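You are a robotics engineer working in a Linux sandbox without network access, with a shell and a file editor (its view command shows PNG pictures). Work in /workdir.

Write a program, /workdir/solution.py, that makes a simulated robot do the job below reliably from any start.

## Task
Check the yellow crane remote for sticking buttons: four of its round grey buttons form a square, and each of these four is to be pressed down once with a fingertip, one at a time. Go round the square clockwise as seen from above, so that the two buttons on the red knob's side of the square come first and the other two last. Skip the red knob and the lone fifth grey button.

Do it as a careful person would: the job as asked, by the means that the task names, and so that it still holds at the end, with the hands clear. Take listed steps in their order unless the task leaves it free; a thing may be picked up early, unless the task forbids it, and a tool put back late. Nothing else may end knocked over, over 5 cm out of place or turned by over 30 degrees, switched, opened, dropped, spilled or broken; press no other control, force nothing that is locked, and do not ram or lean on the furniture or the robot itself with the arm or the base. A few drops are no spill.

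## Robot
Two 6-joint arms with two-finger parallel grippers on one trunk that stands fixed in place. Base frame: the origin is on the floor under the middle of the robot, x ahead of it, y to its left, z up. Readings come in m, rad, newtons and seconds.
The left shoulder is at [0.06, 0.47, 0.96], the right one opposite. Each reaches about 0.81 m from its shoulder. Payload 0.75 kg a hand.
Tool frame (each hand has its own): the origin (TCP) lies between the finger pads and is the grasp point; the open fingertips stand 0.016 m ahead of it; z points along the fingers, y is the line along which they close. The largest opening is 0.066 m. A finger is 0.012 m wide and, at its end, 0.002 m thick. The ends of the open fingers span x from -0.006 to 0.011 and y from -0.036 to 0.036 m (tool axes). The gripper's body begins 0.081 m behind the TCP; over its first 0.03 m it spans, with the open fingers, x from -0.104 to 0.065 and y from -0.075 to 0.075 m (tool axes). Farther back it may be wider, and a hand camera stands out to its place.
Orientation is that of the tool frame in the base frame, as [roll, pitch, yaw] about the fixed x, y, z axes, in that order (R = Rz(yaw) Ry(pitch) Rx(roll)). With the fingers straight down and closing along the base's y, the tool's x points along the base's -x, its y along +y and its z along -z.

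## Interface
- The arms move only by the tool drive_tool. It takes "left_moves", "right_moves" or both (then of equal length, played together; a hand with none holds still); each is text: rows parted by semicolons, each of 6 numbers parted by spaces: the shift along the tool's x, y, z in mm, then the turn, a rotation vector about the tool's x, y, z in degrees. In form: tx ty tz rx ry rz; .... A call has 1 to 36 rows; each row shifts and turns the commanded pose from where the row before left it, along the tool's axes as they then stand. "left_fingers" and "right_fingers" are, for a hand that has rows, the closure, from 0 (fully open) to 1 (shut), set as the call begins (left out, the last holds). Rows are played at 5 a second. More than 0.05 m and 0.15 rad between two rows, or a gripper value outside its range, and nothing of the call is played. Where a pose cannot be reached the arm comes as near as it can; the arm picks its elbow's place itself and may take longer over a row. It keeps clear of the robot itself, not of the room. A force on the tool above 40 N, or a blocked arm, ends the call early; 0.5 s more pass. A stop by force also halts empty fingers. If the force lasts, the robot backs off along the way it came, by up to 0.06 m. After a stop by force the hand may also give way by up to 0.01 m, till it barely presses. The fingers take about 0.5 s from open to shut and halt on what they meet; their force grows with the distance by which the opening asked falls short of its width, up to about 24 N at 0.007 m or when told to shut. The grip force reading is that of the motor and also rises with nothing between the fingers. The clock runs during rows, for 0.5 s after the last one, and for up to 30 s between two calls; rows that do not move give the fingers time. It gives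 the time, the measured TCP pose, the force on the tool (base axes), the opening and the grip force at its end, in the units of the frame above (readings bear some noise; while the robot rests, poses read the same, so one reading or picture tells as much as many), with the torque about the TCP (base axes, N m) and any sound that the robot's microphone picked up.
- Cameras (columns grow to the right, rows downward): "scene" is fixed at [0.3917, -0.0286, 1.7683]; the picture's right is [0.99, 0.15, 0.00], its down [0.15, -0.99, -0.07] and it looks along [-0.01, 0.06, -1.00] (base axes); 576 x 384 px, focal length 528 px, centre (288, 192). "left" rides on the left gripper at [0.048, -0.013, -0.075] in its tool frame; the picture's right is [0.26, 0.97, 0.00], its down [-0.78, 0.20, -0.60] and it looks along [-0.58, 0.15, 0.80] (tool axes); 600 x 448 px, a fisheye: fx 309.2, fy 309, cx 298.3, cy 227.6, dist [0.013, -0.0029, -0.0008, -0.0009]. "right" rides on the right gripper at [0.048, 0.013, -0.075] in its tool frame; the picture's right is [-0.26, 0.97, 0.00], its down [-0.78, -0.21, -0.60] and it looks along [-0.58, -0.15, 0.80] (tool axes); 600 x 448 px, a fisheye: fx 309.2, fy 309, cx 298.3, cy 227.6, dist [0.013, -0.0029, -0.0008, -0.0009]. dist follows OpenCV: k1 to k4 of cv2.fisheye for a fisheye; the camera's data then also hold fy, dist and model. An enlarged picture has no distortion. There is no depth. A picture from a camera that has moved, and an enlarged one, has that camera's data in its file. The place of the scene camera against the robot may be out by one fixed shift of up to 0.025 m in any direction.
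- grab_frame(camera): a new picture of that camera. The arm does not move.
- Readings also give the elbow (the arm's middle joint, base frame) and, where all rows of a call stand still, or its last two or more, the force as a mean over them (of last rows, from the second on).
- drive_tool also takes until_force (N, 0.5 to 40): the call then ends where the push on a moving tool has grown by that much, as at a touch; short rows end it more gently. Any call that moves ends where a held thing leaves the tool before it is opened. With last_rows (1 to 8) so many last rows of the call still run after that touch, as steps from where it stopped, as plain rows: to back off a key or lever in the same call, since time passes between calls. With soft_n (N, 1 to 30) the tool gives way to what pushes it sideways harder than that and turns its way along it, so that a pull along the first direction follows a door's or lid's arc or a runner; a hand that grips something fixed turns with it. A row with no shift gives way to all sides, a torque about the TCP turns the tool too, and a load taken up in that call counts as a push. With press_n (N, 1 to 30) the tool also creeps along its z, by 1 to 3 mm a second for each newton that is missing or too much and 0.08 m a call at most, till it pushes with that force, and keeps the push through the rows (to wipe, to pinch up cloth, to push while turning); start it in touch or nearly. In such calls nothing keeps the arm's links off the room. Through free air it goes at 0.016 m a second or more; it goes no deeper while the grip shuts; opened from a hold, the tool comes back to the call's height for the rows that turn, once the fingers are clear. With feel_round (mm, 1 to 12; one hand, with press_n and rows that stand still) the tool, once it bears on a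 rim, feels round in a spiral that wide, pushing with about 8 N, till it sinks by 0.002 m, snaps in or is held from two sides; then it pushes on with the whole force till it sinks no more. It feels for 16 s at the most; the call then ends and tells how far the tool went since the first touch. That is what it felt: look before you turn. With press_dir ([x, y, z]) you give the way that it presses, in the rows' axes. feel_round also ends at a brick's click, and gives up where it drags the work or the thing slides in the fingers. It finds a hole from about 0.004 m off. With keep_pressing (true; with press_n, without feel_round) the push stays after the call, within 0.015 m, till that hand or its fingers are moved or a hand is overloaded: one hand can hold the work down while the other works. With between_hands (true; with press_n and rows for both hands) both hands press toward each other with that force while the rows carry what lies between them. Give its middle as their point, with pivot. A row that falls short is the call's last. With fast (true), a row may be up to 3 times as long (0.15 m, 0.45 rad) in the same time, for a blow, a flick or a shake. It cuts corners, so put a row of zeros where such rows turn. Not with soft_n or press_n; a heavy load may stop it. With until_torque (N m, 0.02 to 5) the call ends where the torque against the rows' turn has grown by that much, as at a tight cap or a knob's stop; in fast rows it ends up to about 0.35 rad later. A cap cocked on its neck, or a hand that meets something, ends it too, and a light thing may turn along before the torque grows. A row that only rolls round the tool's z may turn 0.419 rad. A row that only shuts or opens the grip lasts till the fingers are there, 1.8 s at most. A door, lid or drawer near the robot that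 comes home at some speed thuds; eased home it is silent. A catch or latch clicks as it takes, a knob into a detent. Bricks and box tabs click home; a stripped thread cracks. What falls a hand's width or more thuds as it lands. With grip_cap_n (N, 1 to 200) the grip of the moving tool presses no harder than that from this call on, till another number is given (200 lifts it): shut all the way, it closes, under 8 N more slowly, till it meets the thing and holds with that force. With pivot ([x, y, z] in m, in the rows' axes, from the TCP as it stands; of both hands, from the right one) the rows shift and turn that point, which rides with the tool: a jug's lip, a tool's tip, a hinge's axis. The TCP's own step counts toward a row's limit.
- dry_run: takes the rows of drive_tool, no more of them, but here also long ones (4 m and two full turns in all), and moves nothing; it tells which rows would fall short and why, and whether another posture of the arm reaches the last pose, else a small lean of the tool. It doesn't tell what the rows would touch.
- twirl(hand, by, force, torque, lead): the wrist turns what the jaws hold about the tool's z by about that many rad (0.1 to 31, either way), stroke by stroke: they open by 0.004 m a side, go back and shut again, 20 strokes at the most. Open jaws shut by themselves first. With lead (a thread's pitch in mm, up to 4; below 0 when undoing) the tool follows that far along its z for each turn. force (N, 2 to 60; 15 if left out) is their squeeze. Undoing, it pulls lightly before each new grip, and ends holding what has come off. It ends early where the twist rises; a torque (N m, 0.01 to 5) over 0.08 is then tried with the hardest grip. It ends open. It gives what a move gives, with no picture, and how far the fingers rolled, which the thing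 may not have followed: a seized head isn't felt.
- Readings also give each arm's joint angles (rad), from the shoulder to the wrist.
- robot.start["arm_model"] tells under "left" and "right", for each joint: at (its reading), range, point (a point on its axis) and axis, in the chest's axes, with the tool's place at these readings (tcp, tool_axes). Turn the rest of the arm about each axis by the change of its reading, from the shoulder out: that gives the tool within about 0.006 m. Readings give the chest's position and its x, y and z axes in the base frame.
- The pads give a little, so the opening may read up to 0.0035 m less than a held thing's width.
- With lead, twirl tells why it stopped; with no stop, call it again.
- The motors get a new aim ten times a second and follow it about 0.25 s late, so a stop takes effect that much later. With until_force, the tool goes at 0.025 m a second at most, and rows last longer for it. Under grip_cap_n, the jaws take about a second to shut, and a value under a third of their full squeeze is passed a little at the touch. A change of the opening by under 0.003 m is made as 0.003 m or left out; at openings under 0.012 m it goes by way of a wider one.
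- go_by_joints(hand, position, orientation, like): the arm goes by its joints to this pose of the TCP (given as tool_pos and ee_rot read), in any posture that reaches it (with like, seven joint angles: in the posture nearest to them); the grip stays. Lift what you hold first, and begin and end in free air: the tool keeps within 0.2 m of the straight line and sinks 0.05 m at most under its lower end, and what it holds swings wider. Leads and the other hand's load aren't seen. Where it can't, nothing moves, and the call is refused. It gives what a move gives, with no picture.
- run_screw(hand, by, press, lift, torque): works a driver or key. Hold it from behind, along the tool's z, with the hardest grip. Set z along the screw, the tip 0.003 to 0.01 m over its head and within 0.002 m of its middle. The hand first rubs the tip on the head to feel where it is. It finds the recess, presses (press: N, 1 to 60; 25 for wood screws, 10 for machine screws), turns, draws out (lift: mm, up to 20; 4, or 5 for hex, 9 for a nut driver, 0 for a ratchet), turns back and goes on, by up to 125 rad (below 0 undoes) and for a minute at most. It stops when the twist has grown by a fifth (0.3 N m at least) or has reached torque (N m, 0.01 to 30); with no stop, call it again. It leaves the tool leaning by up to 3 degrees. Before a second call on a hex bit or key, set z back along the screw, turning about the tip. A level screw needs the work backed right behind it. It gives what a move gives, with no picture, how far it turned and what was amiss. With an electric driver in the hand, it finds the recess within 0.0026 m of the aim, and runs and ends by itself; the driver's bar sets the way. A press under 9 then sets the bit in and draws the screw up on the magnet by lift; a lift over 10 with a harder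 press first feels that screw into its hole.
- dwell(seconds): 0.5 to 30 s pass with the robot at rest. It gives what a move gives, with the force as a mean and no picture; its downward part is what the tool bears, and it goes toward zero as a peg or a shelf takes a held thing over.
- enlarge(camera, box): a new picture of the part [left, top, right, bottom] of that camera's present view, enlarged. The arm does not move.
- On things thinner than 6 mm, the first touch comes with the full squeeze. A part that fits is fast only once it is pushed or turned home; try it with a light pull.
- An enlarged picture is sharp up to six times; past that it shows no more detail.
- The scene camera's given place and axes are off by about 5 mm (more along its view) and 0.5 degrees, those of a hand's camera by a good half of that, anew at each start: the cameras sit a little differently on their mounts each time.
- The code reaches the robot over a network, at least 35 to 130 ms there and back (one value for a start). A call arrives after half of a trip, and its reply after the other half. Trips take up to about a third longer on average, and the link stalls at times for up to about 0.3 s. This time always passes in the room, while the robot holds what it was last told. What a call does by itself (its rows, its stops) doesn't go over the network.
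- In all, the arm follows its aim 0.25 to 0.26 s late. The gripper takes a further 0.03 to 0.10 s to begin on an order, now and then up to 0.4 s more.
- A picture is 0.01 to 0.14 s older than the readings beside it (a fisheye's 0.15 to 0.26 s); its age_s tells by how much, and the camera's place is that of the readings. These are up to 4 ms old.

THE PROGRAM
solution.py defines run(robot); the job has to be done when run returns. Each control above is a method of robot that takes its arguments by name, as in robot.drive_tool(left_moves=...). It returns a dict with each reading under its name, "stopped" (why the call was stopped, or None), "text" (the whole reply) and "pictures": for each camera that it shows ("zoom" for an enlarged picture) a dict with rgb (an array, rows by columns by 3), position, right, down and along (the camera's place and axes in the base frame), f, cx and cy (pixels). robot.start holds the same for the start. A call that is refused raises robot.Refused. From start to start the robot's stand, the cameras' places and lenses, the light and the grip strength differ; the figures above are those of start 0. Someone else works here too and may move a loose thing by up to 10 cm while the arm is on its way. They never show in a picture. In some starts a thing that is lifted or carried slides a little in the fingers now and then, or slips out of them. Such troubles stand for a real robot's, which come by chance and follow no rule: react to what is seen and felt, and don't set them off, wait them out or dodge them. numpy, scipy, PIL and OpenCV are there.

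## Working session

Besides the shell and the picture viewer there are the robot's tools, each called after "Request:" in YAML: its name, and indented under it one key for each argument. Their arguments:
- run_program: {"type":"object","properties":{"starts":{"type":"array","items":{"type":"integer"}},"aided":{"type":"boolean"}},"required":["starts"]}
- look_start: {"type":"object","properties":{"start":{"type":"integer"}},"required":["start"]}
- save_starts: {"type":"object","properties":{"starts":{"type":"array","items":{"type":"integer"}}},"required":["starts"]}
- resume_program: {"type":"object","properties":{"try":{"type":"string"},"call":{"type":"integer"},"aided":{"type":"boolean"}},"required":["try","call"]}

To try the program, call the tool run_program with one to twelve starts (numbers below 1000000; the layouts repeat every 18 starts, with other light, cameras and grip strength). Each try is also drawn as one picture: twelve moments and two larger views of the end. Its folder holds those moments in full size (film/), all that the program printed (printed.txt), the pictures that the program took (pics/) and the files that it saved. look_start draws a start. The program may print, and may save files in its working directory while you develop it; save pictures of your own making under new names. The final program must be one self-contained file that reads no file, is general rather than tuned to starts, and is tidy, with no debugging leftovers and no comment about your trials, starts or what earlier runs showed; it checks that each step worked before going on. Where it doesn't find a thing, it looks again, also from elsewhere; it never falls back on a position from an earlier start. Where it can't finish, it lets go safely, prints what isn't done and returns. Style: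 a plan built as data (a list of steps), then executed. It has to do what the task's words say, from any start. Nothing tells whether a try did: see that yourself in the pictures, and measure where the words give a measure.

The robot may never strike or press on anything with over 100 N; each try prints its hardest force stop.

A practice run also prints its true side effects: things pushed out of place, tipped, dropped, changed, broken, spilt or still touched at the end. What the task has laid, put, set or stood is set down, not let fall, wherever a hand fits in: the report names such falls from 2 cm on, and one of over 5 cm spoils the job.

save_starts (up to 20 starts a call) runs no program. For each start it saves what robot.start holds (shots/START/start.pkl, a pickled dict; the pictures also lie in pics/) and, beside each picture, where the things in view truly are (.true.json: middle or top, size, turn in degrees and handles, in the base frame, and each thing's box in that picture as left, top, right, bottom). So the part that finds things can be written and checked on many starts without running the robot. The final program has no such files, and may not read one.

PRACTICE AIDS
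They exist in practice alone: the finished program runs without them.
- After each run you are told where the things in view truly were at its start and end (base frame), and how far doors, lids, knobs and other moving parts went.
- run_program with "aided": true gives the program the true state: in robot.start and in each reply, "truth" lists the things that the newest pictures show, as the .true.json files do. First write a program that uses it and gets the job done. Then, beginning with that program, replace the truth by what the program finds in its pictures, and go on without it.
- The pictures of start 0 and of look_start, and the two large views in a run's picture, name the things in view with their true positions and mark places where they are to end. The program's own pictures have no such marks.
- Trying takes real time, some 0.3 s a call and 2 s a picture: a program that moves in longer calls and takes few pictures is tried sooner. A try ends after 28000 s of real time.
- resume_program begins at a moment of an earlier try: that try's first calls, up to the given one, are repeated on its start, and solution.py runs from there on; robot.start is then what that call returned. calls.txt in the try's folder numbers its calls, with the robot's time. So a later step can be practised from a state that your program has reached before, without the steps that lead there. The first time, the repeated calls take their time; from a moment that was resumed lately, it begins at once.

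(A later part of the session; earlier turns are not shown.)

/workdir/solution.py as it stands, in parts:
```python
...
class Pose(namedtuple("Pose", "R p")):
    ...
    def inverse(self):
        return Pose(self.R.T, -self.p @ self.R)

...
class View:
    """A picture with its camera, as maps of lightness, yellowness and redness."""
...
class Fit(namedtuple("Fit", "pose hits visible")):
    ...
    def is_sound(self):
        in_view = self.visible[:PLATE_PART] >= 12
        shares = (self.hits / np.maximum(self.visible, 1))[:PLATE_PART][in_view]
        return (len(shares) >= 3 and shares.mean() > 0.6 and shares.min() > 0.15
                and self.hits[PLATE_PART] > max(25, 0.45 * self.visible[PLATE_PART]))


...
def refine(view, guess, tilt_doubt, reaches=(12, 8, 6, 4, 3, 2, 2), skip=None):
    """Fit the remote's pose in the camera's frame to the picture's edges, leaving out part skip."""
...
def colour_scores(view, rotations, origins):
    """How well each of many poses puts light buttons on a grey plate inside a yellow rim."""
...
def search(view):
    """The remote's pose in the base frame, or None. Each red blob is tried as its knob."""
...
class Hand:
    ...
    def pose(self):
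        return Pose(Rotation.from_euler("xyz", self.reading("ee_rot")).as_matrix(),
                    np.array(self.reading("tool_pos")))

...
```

```bash
cd /workdir && wc -l solution.py && cat solution.py
```

```text
571 solution.py
"""Press the four buttons that form a square on the yellow crane remote, clockwise, once each.

The scene camera shows roughly where the remote lies. From there on one hand works by its own
camera, which sees the shut fingertips, the remote and how far a button has gone down.
"""
from collections import namedtuple

import cv2
import numpy as np
from scipy.spatial.transform import Rotation

UP = np.array([0.0, 0.0, 1.0])

# The remote's shape (m) in its own frame: the origin is the middle of the square at the height
# of the buttons' rims, x points away from the red knob and z up. The square's four buttons are
# listed clockwise as seen from above, the two by the knob first; the lone one comes last.
BUTTONS = np.array([[-0.0225, -0.015, 0], [-0.0225, 0.015, 0], [0.0225, 0.015, 0],
                    [0.0225, -0.015, 0], [0.0675, 0, 0]])
SQUARE = range(4)
BUTTON_RADIUS, BUTTON_TRAVEL = 0.0108, 0.004
KNOB, KNOB_RADIUS, KNOB_HEIGHT = np.array([-0.0688, 0.0, 0.012]), 0.0141, 0.0085
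PLATE_X, PLATE_Y, PLATE_Z, PLATE_HEIGHT = (-0.0517, 0.0952), 0.0276, -0.0073, 0.0006

# A finger's edges (m) in the tool frame when shut. TIP is the corner that presses.
TIP = np.array([0.009, 0.0, 0.016])
FINGER_BACK = (TIP + [0.0036, 0.0103, -0.018], TIP + [0.0, 0.0025, 0.0])
FINGER_END = (TIP, TIP + [-0.0095, 0.0, 0.0])
FINGER_PAD = (FINGER_END[1], FINGER_END[1] + [-0.0022, 0.0, -0.012])

# Heights of the fingertip over the buttons (m).
SURVEY_HEIGHTS = (0.09, 0.13)
CRUISE = 0.055          # leaves room for the sag of an arm that moves toward its shoulder
HOVER = 0.022
NEAR = 0.009
TOUCH = 0.002

GIVE = 0.004            # how far the soft arm yields to a button's spring
RUN_IN = 0.014          # a last stretch away from the shoulder takes the sag out of the arm
LEANS = np.radians(np.arange(25, 53))
TRIES = 5

LIGHT, YELLOW, RED = range(3)
KNOB_PART, PLATE_PART = len(BUTTONS), len(BUTTONS) + 1


class Lost(Exception):
    """The remote or the hand is not where it was thought to be: look again."""


class Unfinished(Exception):
    """The job cannot go on."""


# ---------------------------------------------------------------- geometry

class Pose(namedtuple("Pose", "R p")):
    """A frame's axes and origin in its parent frame; called, it carries points to the parent."""

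    def __call__(self, points):
        return np.asarray(points) @ self.R.T + self.p

    def __matmul__(self, other):
        return Pose(self.R @ other.R, self(other.p))

    def inverse(self):
        return Pose(self.R.T, -self.p @ self.R)

    def shifted(self, shift):
        return Pose(self.R, self.p + shift)


def turn(vector):
    return Rotation.from_rotvec(vector).as_matrix()


def unit(vectors):
    return vectors / np.linalg.norm(vectors, axis=-1, keepdims=True)


def ring(count):
    angles = np.arange(count) * 2 * np.pi / count
    return np.c_[np.cos(angles), np.sin(angles), np.zeros(count)]


def leaning(forward, lean):
    """Tool axes with the fingers pointing down and, by the angle lean, forward."""
    across = np.cross(UP, forward)
    along = np.sin(lean) * forward - np.cos(lean) * UP
    return np.c_[np.cross(across, along), across, along]


# ---------------------------------------------------------------- seeing

class View:
    """A picture with its camera, as maps of lightness, yellowness and redness."""

    def __init__(self, picture):
        axes = np.array([picture["right"], picture["down"], picture["along"]], float).T
        self.camera = Pose(Rotation.from_matrix(axes).as_matrix(), np.array(picture["position"], float))
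        self.focal = np.array([picture["f"], picture.get("fy", picture["f"])])
        self.centre = np.array([picture["cx"], picture["cy"]]) - 0.5
        self.fisheye = picture.get("model") == "fisheye"
        self.bend = np.r_[1.0, picture["dist"]][::-1] if self.fisheye else None
        rgb = cv2.GaussianBlur(np.asarray(picture["rgb"], np.float32), (0, 0), 0.8)
        r, g, b = cv2.split(rgb)
        top = rgb.max(axis=2)
        self.maps = [np.log(r + g + 20), (np.minimum(r, g) - b) / (top + 15), (r - g) / (top + 15)]
        black = np.uint8(top < 0.27 * np.percentile(top, 90))
        black = cv2.morphologyEx(black, cv2.MORPH_OPEN, np.ones((7, 7)))
        self.clear = np.float32(cv2.dilate(black, np.ones((7, 7))) == 0)

    def project(self, points):
        """Pixels of points given in the camera's frame."""
        across = points[..., :2]
        if self.fisheye:
            radius = np.linalg.norm(across, axis=-1) + 1e-12
            angle = np.arctan2(radius, points[..., 2])
            scale = angle * np.polyval(self.bend, angle ** 2) / radius
        else:
            scale = 1 / np.maximum(points[..., 2], 1e-3)
        return self.centre + self.focal * across * scale[..., None]

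    def rays(self, pixels):
        """Unit directions of pixels in the camera's frame."""
        across = (pixels - self.centre) / self.focal
        if not self.fisheye:
            return unit(np.c_[across, np.ones(len(across))])
        angle = radius = np.linalg.norm(across, axis=1, keepdims=True) + 1e-12
        for _ in range(5):
            angle = radius / np.polyval(self.bend, angle ** 2)
        return np.c_[across / radius * np.sin(angle), np.cos(angle)]

    def sample(self, channel, pixels):
        """A map's values at a two-dimensional array of pixels."""
        return cv2.remap(self.maps[channel], np.float32(pixels), None, cv2.INTER_LINEAR)

    def shows(self, pixels):
        """Which of these pixels lie in the picture and off the robot's black parts."""
        return cv2.remap(self.clear, np.float32(pixels), None, cv2.INTER_LINEAR) > 0.99


Outline = namedtuple("Outline", "points normals wall channel sign part")
Edges = namedtuple("Edges", "points normals pixels visible strong")


def remote_outline():
    """Points on the rims of buttons, knob and plate, with the wall under each and its colour step."""
    parts = []

    def add(points, normals, *traits):
        parts.append((points, normals, *(np.full(len(points), trait) for trait in traits)))

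    for number, button in enumerate(BUTTONS):
        add(button + BUTTON_RADIUS * ring(40), ring(40), 0.0, LIGHT, -1, number)
    add(KNOB + KNOB_RADIUS * ring(40), ring(40), KNOB_HEIGHT, RED, -1, KNOB_PART)
    corners = np.c_[np.array(PLATE_X)[[0, 1, 1, 0]], PLATE_Y * np.array([-1, -1, 1, 1]), [PLATE_Z] * 4]
    for start, end in zip(corners, np.roll(corners, -1, axis=0)):
        points = np.linspace(start, end, int(np.linalg.norm(end - start) / 0.003))[1:-1]
        normals = np.tile(np.cross(unit(end - start), UP), (len(points), 1))
        add(points, normals, PLATE_HEIGHT, YELLOW, 1, PLATE_PART)
    return Outline(*(np.concatenate(column) for column in zip(*parts)))


OUTLINE = remote_outline()


class Fit(namedtuple("Fit", "pose hits visible")):
    """The remote's pose in a camera's frame and, by part, its outline points: matched, in view."""

    def is_sound(self):
        in_view = self.visible[:PLATE_PART] >= 12
        shares = (self.hits / np.maximum(self.visible, 1))[:PLATE_PART][in_view]
        return (len(shares) >= 3 and shares.mean() > 0.6 and shares.min() > 0.15
                and self.hits[PLATE_PART] > max(25, 0.45 * self.visible[PLATE_PART]))


def match_edges(view, pose, reach, skip):
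    """Pair the outline's points with colour steps that lie within reach pixels of them."""
    facing = np.sum(unit(pose.inverse().p - OUTLINE.points) * OUTLINE.normals, axis=1)
    points = OUTLINE.points - np.outer((facing > 0) * OUTLINE.wall, UP)
    pixels = view.project(pose(points))
    tangents = view.project(pose(points + 1e-4 * np.cross(UP, OUTLINE.normals))) - pixels
    normals = unit(np.c_[-tangents[:, 1], tangents[:, 0]])
    offsets = np.arange(-reach - 1, reach + 1.01, 0.5)
    lines = pixels[:, None] + offsets[None, :, None] * normals[:, None]
    profiles = np.choose(OUTLINE.channel[:, None], [view.sample(c, lines) for c in (LIGHT, YELLOW, RED)])
    shown = view.shows(lines)
    steps = (profiles[:, 4:] - profiles[:, :-4]) * OUTLINE.sign[:, None] * (shown[:, 4:] & shown[:, :-4])
    offsets = offsets[2:-2]
    best = np.argmax(steps * np.exp(-0.5 * (offsets / reach) ** 2), axis=1)
    before, peak, after = (steps[np.arange(len(best)), np.clip(best + k, 0, len(offsets) - 1)]
                           for k in (-1, 0, 1))
    fraction = np.clip(0.5 * (after - before) / np.maximum(2 * peak - before - after, 1e-6), -1, 1)
    pixels = pixels + (offsets[best] + 0.5 * fraction)[:, None] * normals
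    middle = shown.shape[1] // 2
    visible = shown[:, middle - 3:middle + 4].all(axis=1) & (OUTLINE.part != skip)
    visible &= (OUTLINE.channel != LIGHT) | (facing < 0.15)  # a button's near wall blurs its rim
    return Edges(points, normals, pixels, visible, visible & (peak > 0.04))


def refine(view, guess, tilt_doubt, reaches=(12, 8, 6, 4, 3, 2, 2), skip=None):
    """Fit the remote's pose in the camera's frame to the picture's edges, leaving out part skip."""
    def moved(change):
        return guess @ Pose(turn(change[:3]), change[3:])

    def misses(change, edges):
        return np.sum((view.project(moved(change)(edges.points)) - edges.pixels) * edges.normals, axis=1)

    stiffness = 1 / np.array([tilt_doubt, tilt_doubt, 0.1, 0.02, 0.02, 0.02]) ** 2
    change = np.zeros(6)
    for reach in reaches:
        edges = match_edges(view, moved(change), reach, skip)
        for _ in range(4):
            miss = misses(change, edges)
            slopes = np.array([(misses(change + 1e-6 * e, edges) - miss) / 1e-6 for e in np.eye(6)])
            weighted = slopes * edges.strong / (1 + (miss / (0.3 * reach)) ** 2) / reach
            change = change - np.linalg.solve(weighted @ slopes.T + np.diag(stiffness),
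                                              weighted @ miss + stiffness * change)
    hit = edges.strong & (np.abs(misses(change, edges)) < 1.2)
    counts = (np.bincount(OUTLINE.part[chosen], minlength=PLATE_PART + 1) for chosen in (hit, edges.visible))
    return Fit(moved(change), *counts)


def colour_scores(view, rotations, origins):
    """How well each of many poses puts light buttons on a grey plate inside a yellow rim."""
    def contrast(channel, high, low):
        a, b = (view.project(np.einsum("nij,kj->nki", rotations, points) + origins[:, None])
                for points in (high, low))
        steps = np.clip((view.sample(channel, a) - view.sample(channel, b)) / 0.3, -1, 1)
        return np.mean(steps * (view.shows(a) & view.shows(b)), axis=1)

    rim, outward = (column[OUTLINE.part == PLATE_PART][::2] for column in OUTLINE[:2])
    discs, spokes = np.repeat(BUTTONS, 10, axis=0), np.tile(ring(10), (len(BUTTONS), 1)) * BUTTON_RADIUS
    return (contrast(YELLOW, rim + 0.004 * outward, rim - 0.006 * outward)
            + contrast(LIGHT, discs + 0.7 * spokes, discs + 1.3 * spokes))


def search(view):
    """The remote's pose in the base frame, or None. Each red blob is tried as its knob."""
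    _, labels, stats, _ = cv2.connectedComponentsWithStats(np.uint8(view.maps[RED] > 0.38))
    areas = stats[:, cv2.CC_STAT_AREA]
    yaws, scales = (grid.ravel() for grid in np.meshgrid(np.radians(np.arange(0, 360, 2.5)),
                                                         np.geomspace(0.8, 1.25, 15)))
    rotations = view.camera.R.T @ turn(np.outer(yaws, UP))
    guesses = []
    for blob in [b for b in 1 + np.argsort(-areas[1:])[:8] if areas[b] >= 60]:
        rays = view.rays(np.argwhere(labels == blob)[:, ::-1])
        distance = 0.5 * KNOB_RADIUS / np.sqrt(np.linalg.eigvalsh(np.cov(rays.T))[-1])
        origins = np.outer(scales * distance, rays.mean(axis=0)) - rotations @ (KNOB - UP * KNOB_HEIGHT / 2)
        scores = colour_scores(view, rotations, origins)
        guesses += [(scores[k], Pose(rotations[k], origins[k])) for k in np.argsort(-scores)[:6]]
    guesses.sort(key=lambda guess: -guess[0])
    fits = [refine(view, pose, 0.08 if view.fisheye else 0.01) for score, pose in guesses[:6] if score > 0.4]
    fits = [fit for fit in fits if fit.is_sound()]
    return view.camera @ max(fits, key=lambda fit: fit.hits.sum()).pose if fits else None


def button_face(view, pose, button, depth=0.0):
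    """A button's top as if seen from above when it is that far down: its detail, and where it shows."""
    x, y = np.meshgrid(*[np.linspace(-1.3, 1.3, 57) * BUTTON_RADIUS] * 2)
    pixels = view.project(pose(BUTTONS[button] + np.dstack([x, y, np.full_like(x, -depth)])))
    light, shown = view.sample(LIGHT, pixels), np.float32(view.shows(pixels))
    smooth = cv2.GaussianBlur(light * shown, (0, 0), 3) / (cv2.GaussianBlur(shown, (0, 0), 3) + 1e-6)
    return light - smooth, (shown > 0) & (np.hypot(x, y) < 1.1 * BUTTON_RADIUS)


def button_depth(view, pose, button, resting_face):
    """How far down a button is, by where its face as seen at rest matches; None if it doesn't."""
    depths, likeness = np.arange(-0.002, BUTTON_TRAVEL + 0.002, 0.0001), []
    for depth in depths:
        detail, shown = button_face(view, pose, button, depth)
        both = shown & resting_face[1]
        a, b = detail[both], resting_face[0][both]
        likeness.append(a @ b / np.sqrt((a @ a) * (b @ b) + 1e-9) if both.sum() > 200 else 0.0)
    return depths[np.argmax(likeness)] if max(likeness) > 0.4 else None


def finger_contrasts(view, gap, mount, shifts, width):
    """For each edge of the fingers and each shift of them: how much darker it is inside the edge."""
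    to_camera = mount.inverse()
    for start, end in [FINGER_BACK, FINGER_END, FINGER_PAD] if gap > 0.01 else [FINGER_BACK]:
        for side in (-1, 1):
            points = (np.linspace(start, end, 14)[1:-1] + [0, gap / 2, 0]) * [1, side, 1]
            tangents = np.gradient(view.project(to_camera(points)), axis=0) * side
            step = width * unit(np.c_[-tangents[:, 1], tangents[:, 0]])
            pixels = view.project(to_camera(points + shifts[:, None]))
            contrast = view.sample(LIGHT, pixels + step) - view.sample(LIGHT, pixels - step)
            yield np.clip(contrast / 0.5, -1, 1).mean(axis=1)


def find_tip(shots, mount):
    """The fingertip in the camera's frame, from (view, finger gap) pairs; None if they are unclear."""
    shift = np.zeros(3)
    for span, count, width in ((0.015, 25, 2.5), (0.002, 15, 1.0)):
        shifts = shift + np.stack(np.meshgrid(*[np.linspace(-span, span, count)] * 3), axis=-1).reshape(-1, 3)
        contrasts = np.array([c for shot in shots for c in finger_contrasts(*shot, mount, shifts, width)])
        best = np.argmax(contrasts.mean(axis=0))
        shift = shifts[best]
    return mount.inverse()(TIP + shift) if contrasts[:, best].min() > 0.25 else None


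# ---------------------------------------------------------------- moving

class Hand:
    """One arm with its camera. It keeps track of the pose it was last told to take."""

    def __init__(self, robot, side):
        self.robot, self.side, self.reply = robot, side, robot.start
        self.aim = self.pose()
        self.rest = self.aim.shifted([0.0, np.copysign(0.12, self.aim.p[1]), 0.03])
        self.mount = self.aim.inverse() @ View(robot.start["pictures"][side]).camera
        self.tip = None
        model = robot.start["arm_model"][side]
        shoulder, elbow, wrist = (np.array(model["point"][joint]) for joint in (1, 3, 5))
        self.shoulder = shoulder @ np.array(robot.start["chest axes"]) + robot.start["chest position"]
        self.reach = np.linalg.norm(elbow - shoulder) + np.linalg.norm(wrist - elbow)
        self.wrist = np.array([0.0, 0.0, -np.linalg.norm(model["tcp"] - wrist)])

    def reading(self, name):
        return self.reply[f"{self.side}_{name}"]

    def pose(self):
        return Pose(Rotation.from_euler("xyz", self.reading("ee_rot")).as_matrix(),
                    np.array(self.reading("tool_pos")))

    def forward(self, point):
        """The level direction from the shoulder to a point."""
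        return unit((point - self.shoulder) * [1, 1, 0])

    def stretch(self, axes, points):
        """The share of the arm's length that it takes to put the fingertip on all these points."""
        wrists = points + axes @ (self.wrist - TIP)
        return np.linalg.norm(wrists - self.shoulder, axis=1).max() / self.reach

    def move(self, *goals, step=0.025, closure=None):
        """Go in straight lines through these poses, halting at each."""
        rows, pose = [], self.aim
        for goal in goals:
            rotation = Rotation.from_matrix(pose.R.T @ goal.R).as_rotvec()
            count = 1 + int(max(np.linalg.norm(goal.p - pose.p) / step, np.linalg.norm(rotation) / 0.12))
            for k in range(count):
                shift = (goal.p - pose.p) @ pose.R @ turn(rotation * k / count)
                rows.append(np.r_[1000 * shift, np.degrees(rotation)] / count)
            rows.append(np.zeros(6))
            pose = goal
        orders = {}
        if closure is not None:
            orders[f"{self.side}_fingers"] = closure
            rows += [np.zeros(6)] * 3
        for first in range(0, len(rows), 36):
            orders[f"{self.side}_moves"] = "; ".join(" ".join(f"{value:.3f}" for value in row)
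                                                     for row in rows[first:first + 36])
            self.reply = self.robot.drive_tool(**orders)
            if self.reply["stopped"]:
                self.aim = self.pose()
                raise Lost(f"the {self.side} arm was stopped: {self.reply['stopped']}")
        self.aim = pose
        if np.linalg.norm(self.pose().p - pose.p) > 0.05:
            self.aim = self.pose()
            raise Lost(f"the {self.side} arm fell short")

    def rise(self, height):
        """The aim, raised straight up so that the fingertip is at least that high."""
        return self.aim.shifted(UP * max(0.0, height - self.aim(TIP)[2]))

    def park(self):
        if np.linalg.norm(self.aim.p - self.rest.p) > 0.001:
            self.move(self.rise(min(self.aim(TIP)[2] + 0.05, self.rest(TIP)[2])), self.rest)

    def look(self):
        return View(self.robot.grab_frame(camera=self.side)["pictures"][self.side])

    def shut_and_find_tip(self):
        """Shut the fingers. Seeing them open and shut tells where their tip is to the camera."""
        if self.reading("finger_gap") < 0.06:
            self.move(self.aim, closure=0.0)
        shots = [(self.look(), self.reading("finger_gap"))]
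        self.move(self.aim, closure=1.0)
        if self.reading("finger_gap") > 0.003:
            raise Lost("the fingers did not shut")
        self.tip = find_tip(shots + [(self.look(), 0.0)], self.mount)


# ---------------------------------------------------------------- the job

class Job:
    """The steps of the plan and what they have found out."""

    def __init__(self, robot):
        self.robot = robot
        self.hands = [Hand(robot, side) for side in ("left", "right")]
        self.hand = None                # the hand that presses
        self.axes = None                # its tool's orientation
        self.remote = None              # the remote's pose in the base frame, as last seen
        self.correction = np.zeros(3)   # what is added to the aim to land the tip on a button
        self.faces = {}                 # each button as seen at rest

    def views(self):
        """Pictures in which to seek the remote, from more and more places."""
        yield View(self.robot.grab_frame(camera="scene")["pictures"]["scene"])
        self.clear_hands()
        yield View(self.robot.grab_frame(camera="scene")["pictures"]["scene"])
        for hand in self.hands:
            side = np.sign(hand.shoulder[1])
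            for bearing in np.radians([45, 20]):
                forward = np.array([np.cos(bearing), -side * np.sin(bearing), 0.0])
                place = (hand.shoulder + 0.42 * forward) * [1, 1, 0] + hand.rest.p * UP
                hand.move(Pose(leaning(forward, LEANS[0] / 2), place), closure=1.0)
                yield hand.look()
            hand.park()

    def find_remote(self):
        for view in self.views():
            self.remote = search(view)
            if self.remote is not None:
                return
        raise Unfinished("no camera shows the remote")

    def choose_posture(self):
        """Take the hand that reaches all four buttons with the least lean and its elbow still bent."""
        points = self.remote(BUTTONS[SQUARE]) + CRUISE * UP
        for limit, leans in ((0.945, LEANS[LEANS < np.radians(42)]), (0.965, LEANS), (0.99, LEANS)):
            for lean in leans:
                for hand in self.hands:
                    axes = leaning(hand.forward(self.remote.p), lean)
                    if hand.stretch(axes, points) < limit:
                        self.hand, self.axes = hand, axes
                        return
        raise Unfinished("the remote is out of reach")

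    def over(self, point, height):
        """The tool's pose that puts the fingertip that high over a point."""
        tip = TIP if self.hand.tip is None else self.hand.mount(self.hand.tip)
        return Pose(self.axes, point + height * UP - self.axes @ tip)

    def survey(self):
        """Bring a hand near enough to see its own fingertip and the whole remote."""
        self.choose_posture()
        hand, forward = self.hand, self.hand.forward(self.remote.p)
        for other in self.hands:
            if other is not hand:
                other.park()
        sight = self.axes @ (TIP - hand.mount.p)
        slope = np.tan(np.arctan2(sight @ forward, -sight[2]) - np.radians(14))
        for height in SURVEY_HEIGHTS:
            back = (height - sight[2]) * slope - sight @ forward
            goal = self.over(self.remote.p - back * forward, height)
            hand.move(hand.rise(goal(TIP)[2]), goal)
            if hand.tip is None:
                hand.shut_and_find_tip()
            seen = search(hand.look())
            if seen is not None and hand.tip is not None:
                self.remote, self.correction = seen, np.zeros(3)
                self.choose_posture()
                if self.hand is not hand:
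                    self.survey()
                return
        raise Lost("the hand's camera does not show the remote and the fingertip")

    def watch(self):
        """Take a picture and follow the remote in it. Gives the view and the remote's pose there."""
        view = self.hand.look()
        fit = refine(view, view.camera.inverse() @ self.remote, 0.02)
        if not fit.is_sound():
            raise Lost("the remote is not where it was")
        self.remote = view.camera @ fit.pose
        return view, fit.pose

    def miss(self, pose, button):
        """Where the fingertip is from a button's middle, in the remote's axes."""
        return pose.inverse()(self.hand.tip) - BUTTONS[button]

    def line_up(self, button):
        """Bring the fingertip just over a button's middle. Gives its height over it."""
        hand = self.hand
        for attempt in range(TRIES):
            allowed = 0.003 + 0.0005 * attempt
            point = self.remote(BUTTONS[button]) + self.correction
            hand.move(hand.rise(point[2] + CRUISE), self.over(point - RUN_IN * hand.forward(point), CRUISE),
                      self.over(point, HOVER + 0.015), self.over(point, HOVER))
            view, pose = self.watch()
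            miss = self.miss(pose, button)
            if np.hypot(*miss[:2]) < allowed:
                hand.move(hand.aim.shifted(-UP * (miss[2] - NEAR)), step=0.006)
                view, pose = self.watch_closely(button)
                miss = self.miss(pose, button)
                if np.hypot(*miss[:2]) < allowed + 0.0015:
                    self.faces[button] = button_face(view, pose, button)
                    return miss[2]
            self.correction -= 0.7 * self.remote.R @ (miss * [1, 1, 0])
        raise Lost("the fingertip does not settle over the button")

    def watch_closely(self, button):
        """Like watch, for when the fingers hide much of the remote and the button may be down."""
        view = self.hand.look()
        fit = refine(view, view.camera.inverse() @ self.remote, 0.005, (8, 6, 4, 3, 2, 2), skip=button)
        if fit.hits.sum() < max(40, 0.5 * fit.visible.sum()):
            raise Lost("the remote is not where it was")
        self.remote = view.camera @ fit.pose
        return view, fit.pose

    def press(self, button):
        """Push a button to its stop in one downward stroke, then lift straight off it."""
        hand = self.hand
        stroke = self.line_up(button) - TOUCH + BUTTON_TRAVEL + GIVE
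        depth, clicked, trouble = 0.0, False, Unfinished("the button does not go down")
        try:
            for _ in range(TRIES):
                hand.move(hand.aim.shifted(-UP * stroke), step=0.003)
                clicked = clicked or "click" in str(hand.reply.get("heard"))
                view, pose = self.watch_closely(button)
                depth = button_depth(view, pose, button, self.faces[button])
                if depth is None:
                    depth = TOUCH - self.miss(pose, button)[2]
                if depth > 0.92 * BUTTON_TRAVEL:
                    break
                stroke = min(BUTTON_TRAVEL - depth + 0.002, 0.005)
        except Lost as reason:
            trouble = reason
        hand.move(hand.rise(self.remote.p[2] + HOVER + 0.005), step=0.01)
        if not clicked and depth < 0.6 * BUTTON_TRAVEL:
            raise trouble
        print(f"Button {button + 1} went {1000 * depth:.1f} mm down" + (" and clicked." if clicked else "."))

    def check_return(self, button):
        depth = button_depth(*self.watch(), button, self.faces[button])
        if depth is None:
            print(f"Button {button + 1} cannot be seen well enough to tell whether it came back up.")
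        else:
            print(f"Button {button + 1} " + ("came back up." if depth < 0.3 * BUTTON_TRAVEL else "sticks."))

    def clear_hands(self):
        for hand in self.hands:
            hand.park()

    def carry_out(self, action, *arguments):
        """Do one step; whenever the remote is lost on the way, find it anew and do the step again."""
        for attempt in range(TRIES):
            try:
                if attempt and action not in (Job.find_remote, Job.clear_hands):
                    self.find_remote()
                    if action is not Job.survey:
                        self.survey()
                return action(self, *arguments)
            except Lost as reason:
                print(f"Looking again: {reason}.")
        raise Unfinished("it failed again and again")


def make_plan():
    """The job as a list of steps: title, action and its arguments."""
    plan = [("find the remote", Job.find_remote), ("bring a hand near it", Job.survey)]
    for button in SQUARE:
        plan += [(f"press button {button + 1}", Job.press, button),
                 (f"see that button {button + 1} comes back up", Job.check_return, button)]
    return plan + [("take the hands clear", Job.clear_hands)]


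def run(robot):
    job, plan = Job(robot), make_plan()
    for index, (title, *step) in enumerate(plan):
        try:
            job.carry_out(*step)
        except (Unfinished, robot.Refused) as reason:
            print(f"Could not {title}: {reason}. Not done: {'; '.join(rest[0] for rest in plan[index:])}.")
            try:
                job.carry_out(Job.clear_hands)
            except (Unfinished, robot.Refused) as reason:
                print(f"The hands could not be taken clear: {reason}.")
            return
    print("Each of the four buttons was pressed once, clockwise.")
```

```bash
cd /workdir && ls dev runs && cat dev/t3.py && cat dev/common.py
```

```text
dev:
a.png
ba.py
common.py
e1.py
e2.py
e3.py
f1.py
f2.py
geo.py
m0.png
m1.png
mont.py
o1.py
o2.py
o3.py
o4.py
t1.py
t2.py
t3.py
vis.py

runs:
002_start0
003_start0
003_start13
004_start0
005_start0
import sys,pickle,json,time; sys.path.insert(0,'.')
from solution import *
np.set_printoptions(precision=1, suppress=True, linewidth=200)
for s in map(int,sys.argv[1:]):
    d=pickle.load(open(f'shots/{s}/start.pkl','rb'))
    T={x['name']:x for x in json.load(open(f'shots/{s}/pics/000_scene.true.json'))['things']}
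    c=np.mean([T['crane remote %s button'%n]['handles'][0] for n in ('up','down','left','right')],0)
    p=d['pictures']['scene']; v=View(p); W=search(v)
    if W is None: print(s,'NONE'); continue
    P=v.camera.inverse()@W; fit=refine(v,P,0.01,(2,))
    q=dict(p); im=p['rgb'].copy(); x0,y0,x1,y1=T['crane remote']['box']; im[y0:y1,x0:x1]=im[y0:y1,x0:x1].mean(2,keepdims=True); q['rgb']=im
    out=[]
    for h in ('left','right'):
        Wh=search(View(d['pictures'][h])); out.append(None if Wh is None else (Wh.p-c)*1000)
    print(s,(W.p-c)*1000,np.degrees(Rotation.from_matrix(W.R).as_euler('xyz')),fit.hits,fit.visible,'%.2f'%colour_scores(v,P.R[None],P.p[None])[0],'neg',search(View(q)),out)
import pickle, numpy as np
from scipy.spatial.transform import Rotation as Rot
np.set_printoptions(precision=4, suppress=True, linewidth=200)
LOG=[]
def keep(tag, r):
    LOG.append((tag, r))
    return r
def dump():
    pickle.dump(LOG, open('log.pkl','wb'))
def pose(r, h):
    return np.array(r[h+'_tool_pos']), Rot.from_euler('xyz', r[h+'_ee_rot']).as_matrix()
def orient(az, tilt, roll):
    R0=np.diag([-1.,1,-1])
    return Rot.from_euler('z',az).as_matrix()@Rot.from_euler('y',-tilt).as_matrix()@R0@Rot.from_euler('z',roll).as_matrix()
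class Arm:
    def __init__(s, robot, h):
        s.robot=robot; s.h=h; s.p,s.R=pose(robot.start,h)
    def go(s, p, R=None, step=0.03, tag='go', hold=0, **kw):
        R=s.R if R is None else R
        rv=Rot.from_matrix(s.R.T@R).as_rotvec()
        n=int(max(1,np.ceil(np.linalg.norm(p-s.p)/step),np.ceil(np.linalg.norm(rv)/0.12)))
        rows=[]; Rk=s.R
        for k in range(n):
            rows.append(np.r_[Rk.T@(p-s.p)/n*1000,np.degrees(rv/n)])
            Rk=Rk@Rot.from_rotvec(rv/n).as_matrix()
        rows+= [np.zeros(6)]*hold
        txt='; '.join(' '.join('%.3f'%v for v in r) for r in rows)
        r=s.robot.drive_tool(**{s.h+'_moves':txt},**kw)
        s.p,s.R=np.array(p,float),R
        mp,mR=pose(r,s.h)
        print(tag,'t',r['time'],'cmd',s.p,'err mm',(mp-s.p)*1000,'rot',np.degrees(Rot.from_matrix(mR@R.T).as_rotvec()).round(2),'F',r[s.h+'_force'],'stop',r['stopped'],list(r.get('pictures',{})))
        r['cmd']=(s.p.copy(),s.R.copy())
        return keep(tag,r)
```

```bash
cd /workdir && cp solution.py dev/solution_v1.py && cat > dev/t4.py <<'EOF'
import sys,pickle,json,time; sys.path.insert(0,'.')
import solution as S
from solution import *
np.set_printoptions(precision=1, suppress=True, linewidth=200)
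for s in map(int,sys.argv[1:]):
    d=pickle.load(open(f'shots/{s}/start.pkl','rb'))
    T={x['name']:x for x in json.load(open(f'shots/{s}/pics/000_scene.true.json'))['things']}
    c=np.mean([T['crane remote %s button'%n]['handles'][0] for n in ('up','down','left','right')],0)
    for h in ('scene','left','right'):
        v=View(d['pictures'][h]); t=time.time(); W=search(v); t=time.time()-t
        if W is None: print(s,h,'NONE %.2fs'%t); continue
        P=v.camera.inverse()@W; fit=refine(v,P,0.01,(2,))
        print(s,h,(W.p-c)*1000,np.degrees(Rotation.from_matrix(W.R).as_euler('xyz')),fit.hits,fit.visible,'%.2f'%colour_scores(v,P.R[None],P.p[None])[0],'dist %.2f'%np.linalg.norm(P.p),'%.2fs'%t)
EOF
python3 dev/t4.py $(seq 0 17)
```

```text
0 scene [-20.    2.6   1.4] [ 0.  -0.  27.9] [ 40  40  40  40  32  31 124] [ 40  40  40  40  32  40 124] 1.63 dist 0.80 0.15s
0 left NONE 0.16s
0 right NONE 0.10s
1 scene [10.4 13.2 14. ] [ 0.1  0.1 28.1] [ 40  40  40  40  39  30 124] [ 40  40  40  40  40  40 124] 1.73 dist 0.76 0.15s
1 left [ 7.7  7.7 -5.2] [ 0.3 -0.  29.1] [ 0  0 13  0 22 12 58] [ 0  0 15  0 24 12 58] 0.66 dist 0.32 0.24s
1 right NONE 0.05s
2 scene [22.3  1.9  0.2] [-0.   0.1 28.5] [ 35  33  40  40  40  30 106] [ 35  33  40  40  40  40 106] 1.58 dist 0.76 0.14s
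2 left NONE 0.05s
2 right [ 2.8 13.6 13.9] [-3.1 -3.3 30.6] [23  0  0 11  0 26 51] [23  0  0 16  0 26 58] 0.59 dist 0.33 0.16s
3 scene [ 2.9 -7.1  9.2] [ 0.1  0.1 28.4] [ 40  40  39  40  40  30 124] [ 40  40  40  40  40  40 124] 1.71 dist 0.77 0.15s
3 left NONE 0.15s
3 right NONE 0.20s
4 scene [-11.  -20.5  15.9] [-0.1  0.1 27.8] [ 40  40  40  40  40  29 124] [ 40  40  40  40  40  40 124] 1.72 dist 0.76 0.22s
4 left NONE 0.16s
4 right NONE 0.16s
5 scene [18.5 -8.5  1.4] [ 0.1 -0.1 28.1] [ 20  26  25  19  24  38 111] [ 25  26  25  25  24  40 116] 1.68 dist 0.83 0.19s
5 left NONE 0.32s
5 right [ -5.4   6.8 -10. ] [ 0.5  0.6 29.1] [16  0  0  7  0 20 49] [16  0  0 12  0 20 53] 0.49 dist 0.34 0.20s
6 scene [ 12.8 -20.2   2.2] [ 0.  -0.2 27.9] [ 22  25  25  23  24  40 114] [ 25  25  25  25  24  40 121] 1.60 dist 0.83 0.18s
6 left NONE 0.19s
6 right [ 3.3 -7.9  3.5] [-1.   0.3 25.8] [23  8  3 19  8 31 58] [23  8  3 23 12 35 66] 0.76 dist 0.38 0.20s
7 scene [ -5.2 -18.5  -3.2] [-0.1  0.1 27.8] [ 40  40  40  40  40  28 124] [ 40  40  40  40  40  40 124] 1.75 dist 0.78 0.15s
7 left NONE 0.38s
7 right NONE 0.05s
8 scene [13.5  6.6  8.6] [ 0.1 -0.  28.1] [ 40  40  40  40  38  29 124] [ 40  40  40  40  38  40 124] 1.79 dist 0.79 0.17s
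8 left NONE 0.14s
8 right NONE 0.10s
9 scene [  2.5 -11.    7.2] [-0.   0.1 27.9] [ 40  40  40  40  40  28 124] [ 40  40  40  40  40  40 124] 1.78 dist 0.77 0.14s
9 left NONE 0.11s
9 right NONE 0.09s
10 scene [10.9  6.6  9.8] [-0.1  0.1 28.3] [ 27  30  33  26  33  29 124] [ 29  30  33  30  33  40 124] 1.72 dist 0.77 0.14s
10 left NONE 0.18s
10 right NONE 0.09s
11 scene [ 8.3 -1.5  0.3] [-0.  -0.2 27.8] [ 26  26  26  25  25  37 113] [ 26  26  26  25  25  40 119] 1.65 dist 0.83 0.14s
11 left NONE 0.09s
11 right NONE 0.05s
12 scene [-13.5 -16.1   1.3] [-0.   0.1 28.4] [ 40  40  40  40  40  26 124] [ 40  40  40  40  40  40 124] 1.84 dist 0.78 0.13s
12 left NONE 0.15s
12 right NONE 0.10s
13 scene [15.1  6.9  7.1] [ 0.  -0.3 27.7] [ 32  34  30  30  28  35 117] [ 32  34  30  30  28  40 120] 1.67 dist 0.81 0.14s
13 left NONE 0.29s
13 right [  6.5  -8.9 -12.6] [-2.3  0.1 27.7] [23  0  0  7  0 29 53] [23  0  0 19  0 29 61] 0.58 dist 0.35 0.19s
14 scene [ -4.2 -12.2  14.8] [ 0.1  0.2 27.9] [ 29  29  33  30  37  26 124] [ 29  29  33  31  37  40 124] 1.83 dist 0.76 0.14s
14 left NONE 0.15s
14 right NONE 0.14s
15 scene [-11.1 -12.6   3.1] [-0.   0.3 27.7] [ 30  30  34  34  40  29 124] [ 30  30  34  34  40  40 124] 1.80 dist 0.76 0.14s
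15 left [684.4  58.6 -68.2] [-15.2  16.6  -3.2] [13 17 19 13 20 21 57] [ 23  22  22  23  22  40 124] 0.17 dist 0.97 0.25s
15 right NONE 0.19s
16 scene [-14.6   6.2  11.8] [-0.1  0.2 28. ] [ 32  30  31  38  40  29 124] [ 32  30  32  38  40  40 124] 1.86 dist 0.76 0.14s
16 left NONE 0.10s
16 right [ -2.5 -13.5  -9.9] [-0.2  2.5 27.1] [23  8  3 19  8 40 57] [23 10  4 23 12 40 66] 0.78 dist 0.34 0.19s
17 scene [15.8 10.3  5.8] [ 0.  -0.2 27.5] [ 29  31  28  27  27  34 112] [ 29  31  28  27  27  40 116] 1.62 dist 0.81 0.14s
17 left NONE 0.24s
17 right NONE 0.10s
```

```bash
cd /workdir && python3 - <<'EOF'
s=open('solution.py').read()
old='''    fits = [fit for fit in fits if fit.is_sound()]
    return view.camera'''
new='''    fits = [fit for fit in fits
            if fit.is_sound() and colour_scores(view, fit.pose.R[None], fit.pose.p[None])[0] > 0.5]
    return view.camera'''
assert old in s
open('solution.py','w').write(s.replace(old,new))
EOF
python3 dev/t4.py 15 16
```

```text
15 scene [-11.1 -12.6   3.1] [-0.   0.3 27.7] [ 30  30  34  34  40  29 124] [ 30  30  34  34  40  40 124] 1.80 dist 0.76 0.16s
15 left NONE 0.25s
15 right NONE 0.19s
16 scene [-14.6   6.2  11.8] [-0.1  0.2 28. ] [ 32  30  31  38  40  29 124] [ 32  30  32  38  40  40 124] 1.86 dist 0.76 0.14s
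16 left NONE 0.10s
16 right [ -2.5 -13.5  -9.9] [-0.2  2.5 27.1] [23  8  3 19  8 40 57] [23 10  4 23 12 40 66] 0.78 dist 0.34 0.19s
```

Request:
run_program:
  starts: [0]

```text
start 0: the program ran to its end; ended at 50 s after 44 calls; force stops 0; side effects: none; picture: runs/006_start0/film.png
truly, at the start (base frame, m): crane remote up button middle [0.491, -0.015, 0.971], slid to -0.0 (shut 0.0, open 0.004); crane remote down button middle [0.477, 0.011, 0.971], slid to -0.0 (shut 0.0, open 0.004); crane remote right button middle [0.517, 0.032, 0.971], slid to -0.0 (shut 0.0, open 0.004); crane remote left button middle [0.531, 0.006, 0.971], slid to -0.0 (shut 0.0, open 0.004); crane remote horn button middle [0.564, 0.04, 0.971], slid to -0.0 (shut 0.0, open 0.004); crane remote stop switch middle [0.444, -0.024, 0.979], turned to -0.0 degrees (shut 0.0, open 60.0); thread tape middle [0.48, 0.105, 0.939], turned 150.0 degrees; paper towel middle [0.449, 0.267, 0.934], its own corners [[0.482, 0.23, 0.934], [0.475, 0.309, 0.934], [0.416, 0.304, 0.934], [0.423, 0.225, 0.934]], 100% lying open; M16 x 30 hex bolt middle [0.5, -0.08, 0.95], turned 90.0 degrees; crane remote middle [0.51, 0.012, 0.955], turned -152.0 degrees; beam clamp middle [0.484, -0.232, 0.955], turned 131.0 degrees; adjustable spanner middle [0.526, 0.3, 0.944], turned 100.0 degrees; green screwdriver middle [0.665, 0.239, 0.945], turned 6.0 degrees; gas hose middle [0.574, -0.177, 0.938]; steel rod middle [0.63, 0.159, 0.934], turned -180.0 degrees; grey screwdriver middle [0.606, 0.341, 0.944], turned 80.0 degrees
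truly, at the end (base frame, m): crane remote up button middle [0.493, -0.017, 0.971], slid to -0.0 (shut 0.0, open 0.004); crane remote down button middle [0.478, 0.01, 0.971], slid to -0.0 (shut 0.0, open 0.004); crane remote right button middle [0.518, 0.031, 0.971], slid to -0.0 (shut 0.0, open 0.004); crane remote left button middle [0.532, 0.004, 0.971], slid to -0.0 (shut 0.0, open 0.004); crane remote horn button middle [0.565, 0.039, 0.971], slid to -0.0 (shut 0.0, open 0.004); crane remote stop switch middle [0.445, -0.025, 0.979], turned to 0.0 degrees (shut 0.0, open 60.0); paper towel middle [0.449, 0.267, 0.934], its own corners [[0.482, 0.23, 0.934], [0.475, 0.309, 0.934], [0.416, 0.304, 0.934], [0.423, 0.225, 0.934]], 100% lying open; beam clamp middle [0.484, -0.232, 0.955], turned 131.0 degrees; adjustable spanner middle [0.526, 0.3, 0.944], turned 100.0 degrees; thread tape middle [0.48, 0.105, 0.939], turned 150.0 degrees; M16 x 30 hex bolt middle [0.5, -0.08, 0.95], turned 90.0 degrees; grey screwdriver middle [0.606, 0.341, 0.944], turned 80.0 degrees; green screwdriver middle [0.665, 0.239, 0.945], turned 6.0 degrees; beam clamp middle [0.572, -0.27, 0.955], turned 123.0 degrees; gas hose middle [0.574, -0.177, 0.938]; crane remote middle [0.511, 0.01, 0.955], turned -152.0 degrees
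truly, parts that move: crane remote up button slides from 0 (shut) to 4 (open) mm: -0 at the start, -0 to 4 on the way, -0 at the end; crane remote down button slides from 0 (shut) to 4 (open) mm: -0 at the start, -0 to 4 on the way, -0 at the end; crane remote right button slides from 0 (shut) to 4 (open) mm: -0 at the start, -0 to 4 on the way, -0 at the end; crane remote left button slides from 0 (shut) to 4 (open) mm: -0 at the start, -0 to 4 on the way, -0 at the end; crane remote horn button slides from 0 (shut) to 4 (open) mm: -0 at the start, -0 to -0 on the way, -0 at the end; crane remote stop switch turns from 0 (shut) to 60 (open) degrees: -0 at the start, -0 to -0 on the way, 0 at the end
Button 1 went 4.1 mm down and clicked.
Button 1 came back up.
Button 2 went 3.9 mm down and clicked.
Button 2 came back up.
Button 3 went 4.0 mm down and clicked.
Button 3 came back up.
Button 4 went 3.9 mm down and clicked.
Button 4 came back up.
Each of the four buttons was pressed once, clockwise.
```

View /workdir/runs/006_start0/film.png

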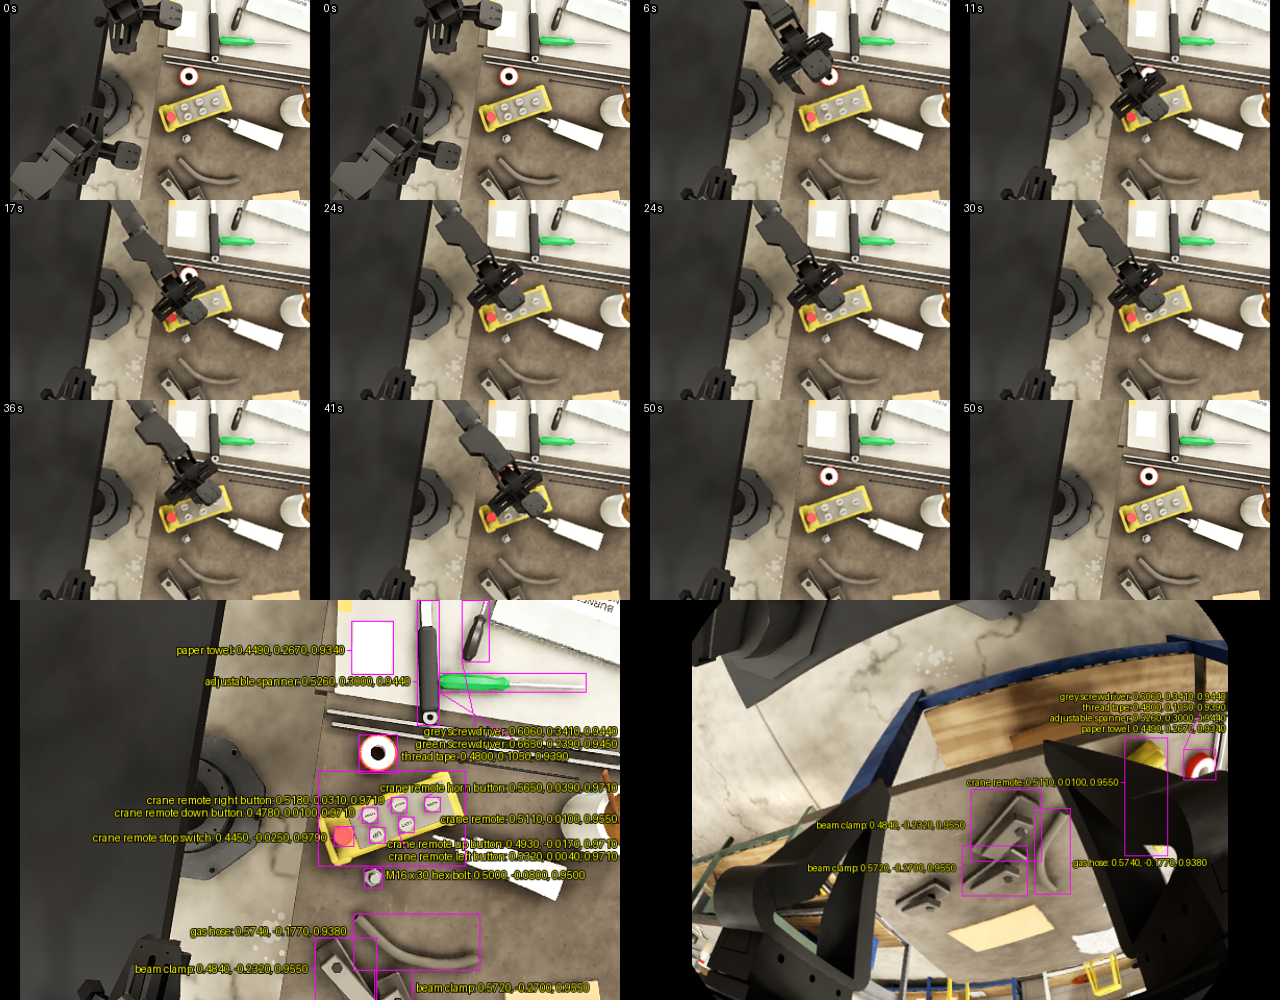

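```bash
cd /workdir && ls runs/006_start0 runs/006_start0/pics runs/006_start0/film && cut -c1-220 runs/006_start0/calls.txt
```

```text
runs/006_start0:
calls.txt
film
film.png
pics
printed.txt
solution.py

runs/006_start0/film:
00_0s.png
01_0s.png
02_6s.png
03_11s.png
04_17s.png
05_24s.png
06_24s.png
07_30s.png
08_36s.png
09_41s.png
10_50s.png
11_50s.png

runs/006_start0/pics:
000_left.json
000_left.png
000_right.json
000_right.png
000_scene.json
000_scene.png
001_scene.json
001_scene.png
005_left.json
005_left.png
007_left.json
007_left.png
008_left.json
008_left.png
011_left.json
011_left.png
013_left.json
013_left.png
015_left.json
015_left.png
018_left.json
018_left.png
020_left.json
020_left.png
022_left.json
022_left.png
025_left.json
025_left.png
027_left.json
027_left.png
029_left.json
029_left.png
032_left.json
032_left.png
034_left.json
034_left.png
036_left.json
036_left.png
039_left.json
039_left.png
041_left.json
041_left.png
043_left.json
043_left.png
046_left.json
046_left.png
048_left.json
048_left.png
050_left.json
050_left.png
1 0.1 s grab_frame
2 2.6 s drive_tool
3 5.6 s drive_tool
4 5.7 s grab_frame
5 7.6 s drive_tool
6 7.7 s grab_frame
7 8.0 s grab_frame
8 11.1 s drive_tool
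9 11.1 s grab_frame
10 13.5 s drive_tool
11 13.6 s grab_frame
12 15.2 s drive_tool
13 15.2 s grab_frame
14 17.2 s drive_tool
15 17.3 s grab_frame
16 19.1 s drive_tool
17 19.2 s grab_frame
18 21.8 s drive_tool
19 21.9 s grab_frame
20 24.3 s drive_tool
21 24.4 s grab_frame
22 25.9 s drive_tool
23 26.0 s grab_frame
24 27.8 s drive_tool
25 27.9 s grab_frame
26 29.5 s drive_tool
27 29.6 s grab_frame
28 32.2 s drive_tool
29 32.2 s grab_frame
30 33.9 s drive_tool
31 33.9 s grab_frame
32 35.7 s drive_tool
33 35.8 s grab_frame
34 37.4 s drive_tool
35 37.5 s grab_frame
36 40.0 s drive_tool
37 40.1 s grab_frame
38 41.5 s drive_tool
39 41.5 s grab_frame
40 43.5 s drive_tool
41 43.6 s grab_frame
42 45.2 s drive_tool
43 45.3 s grab_frame
44 49.9 s drive_tool
```

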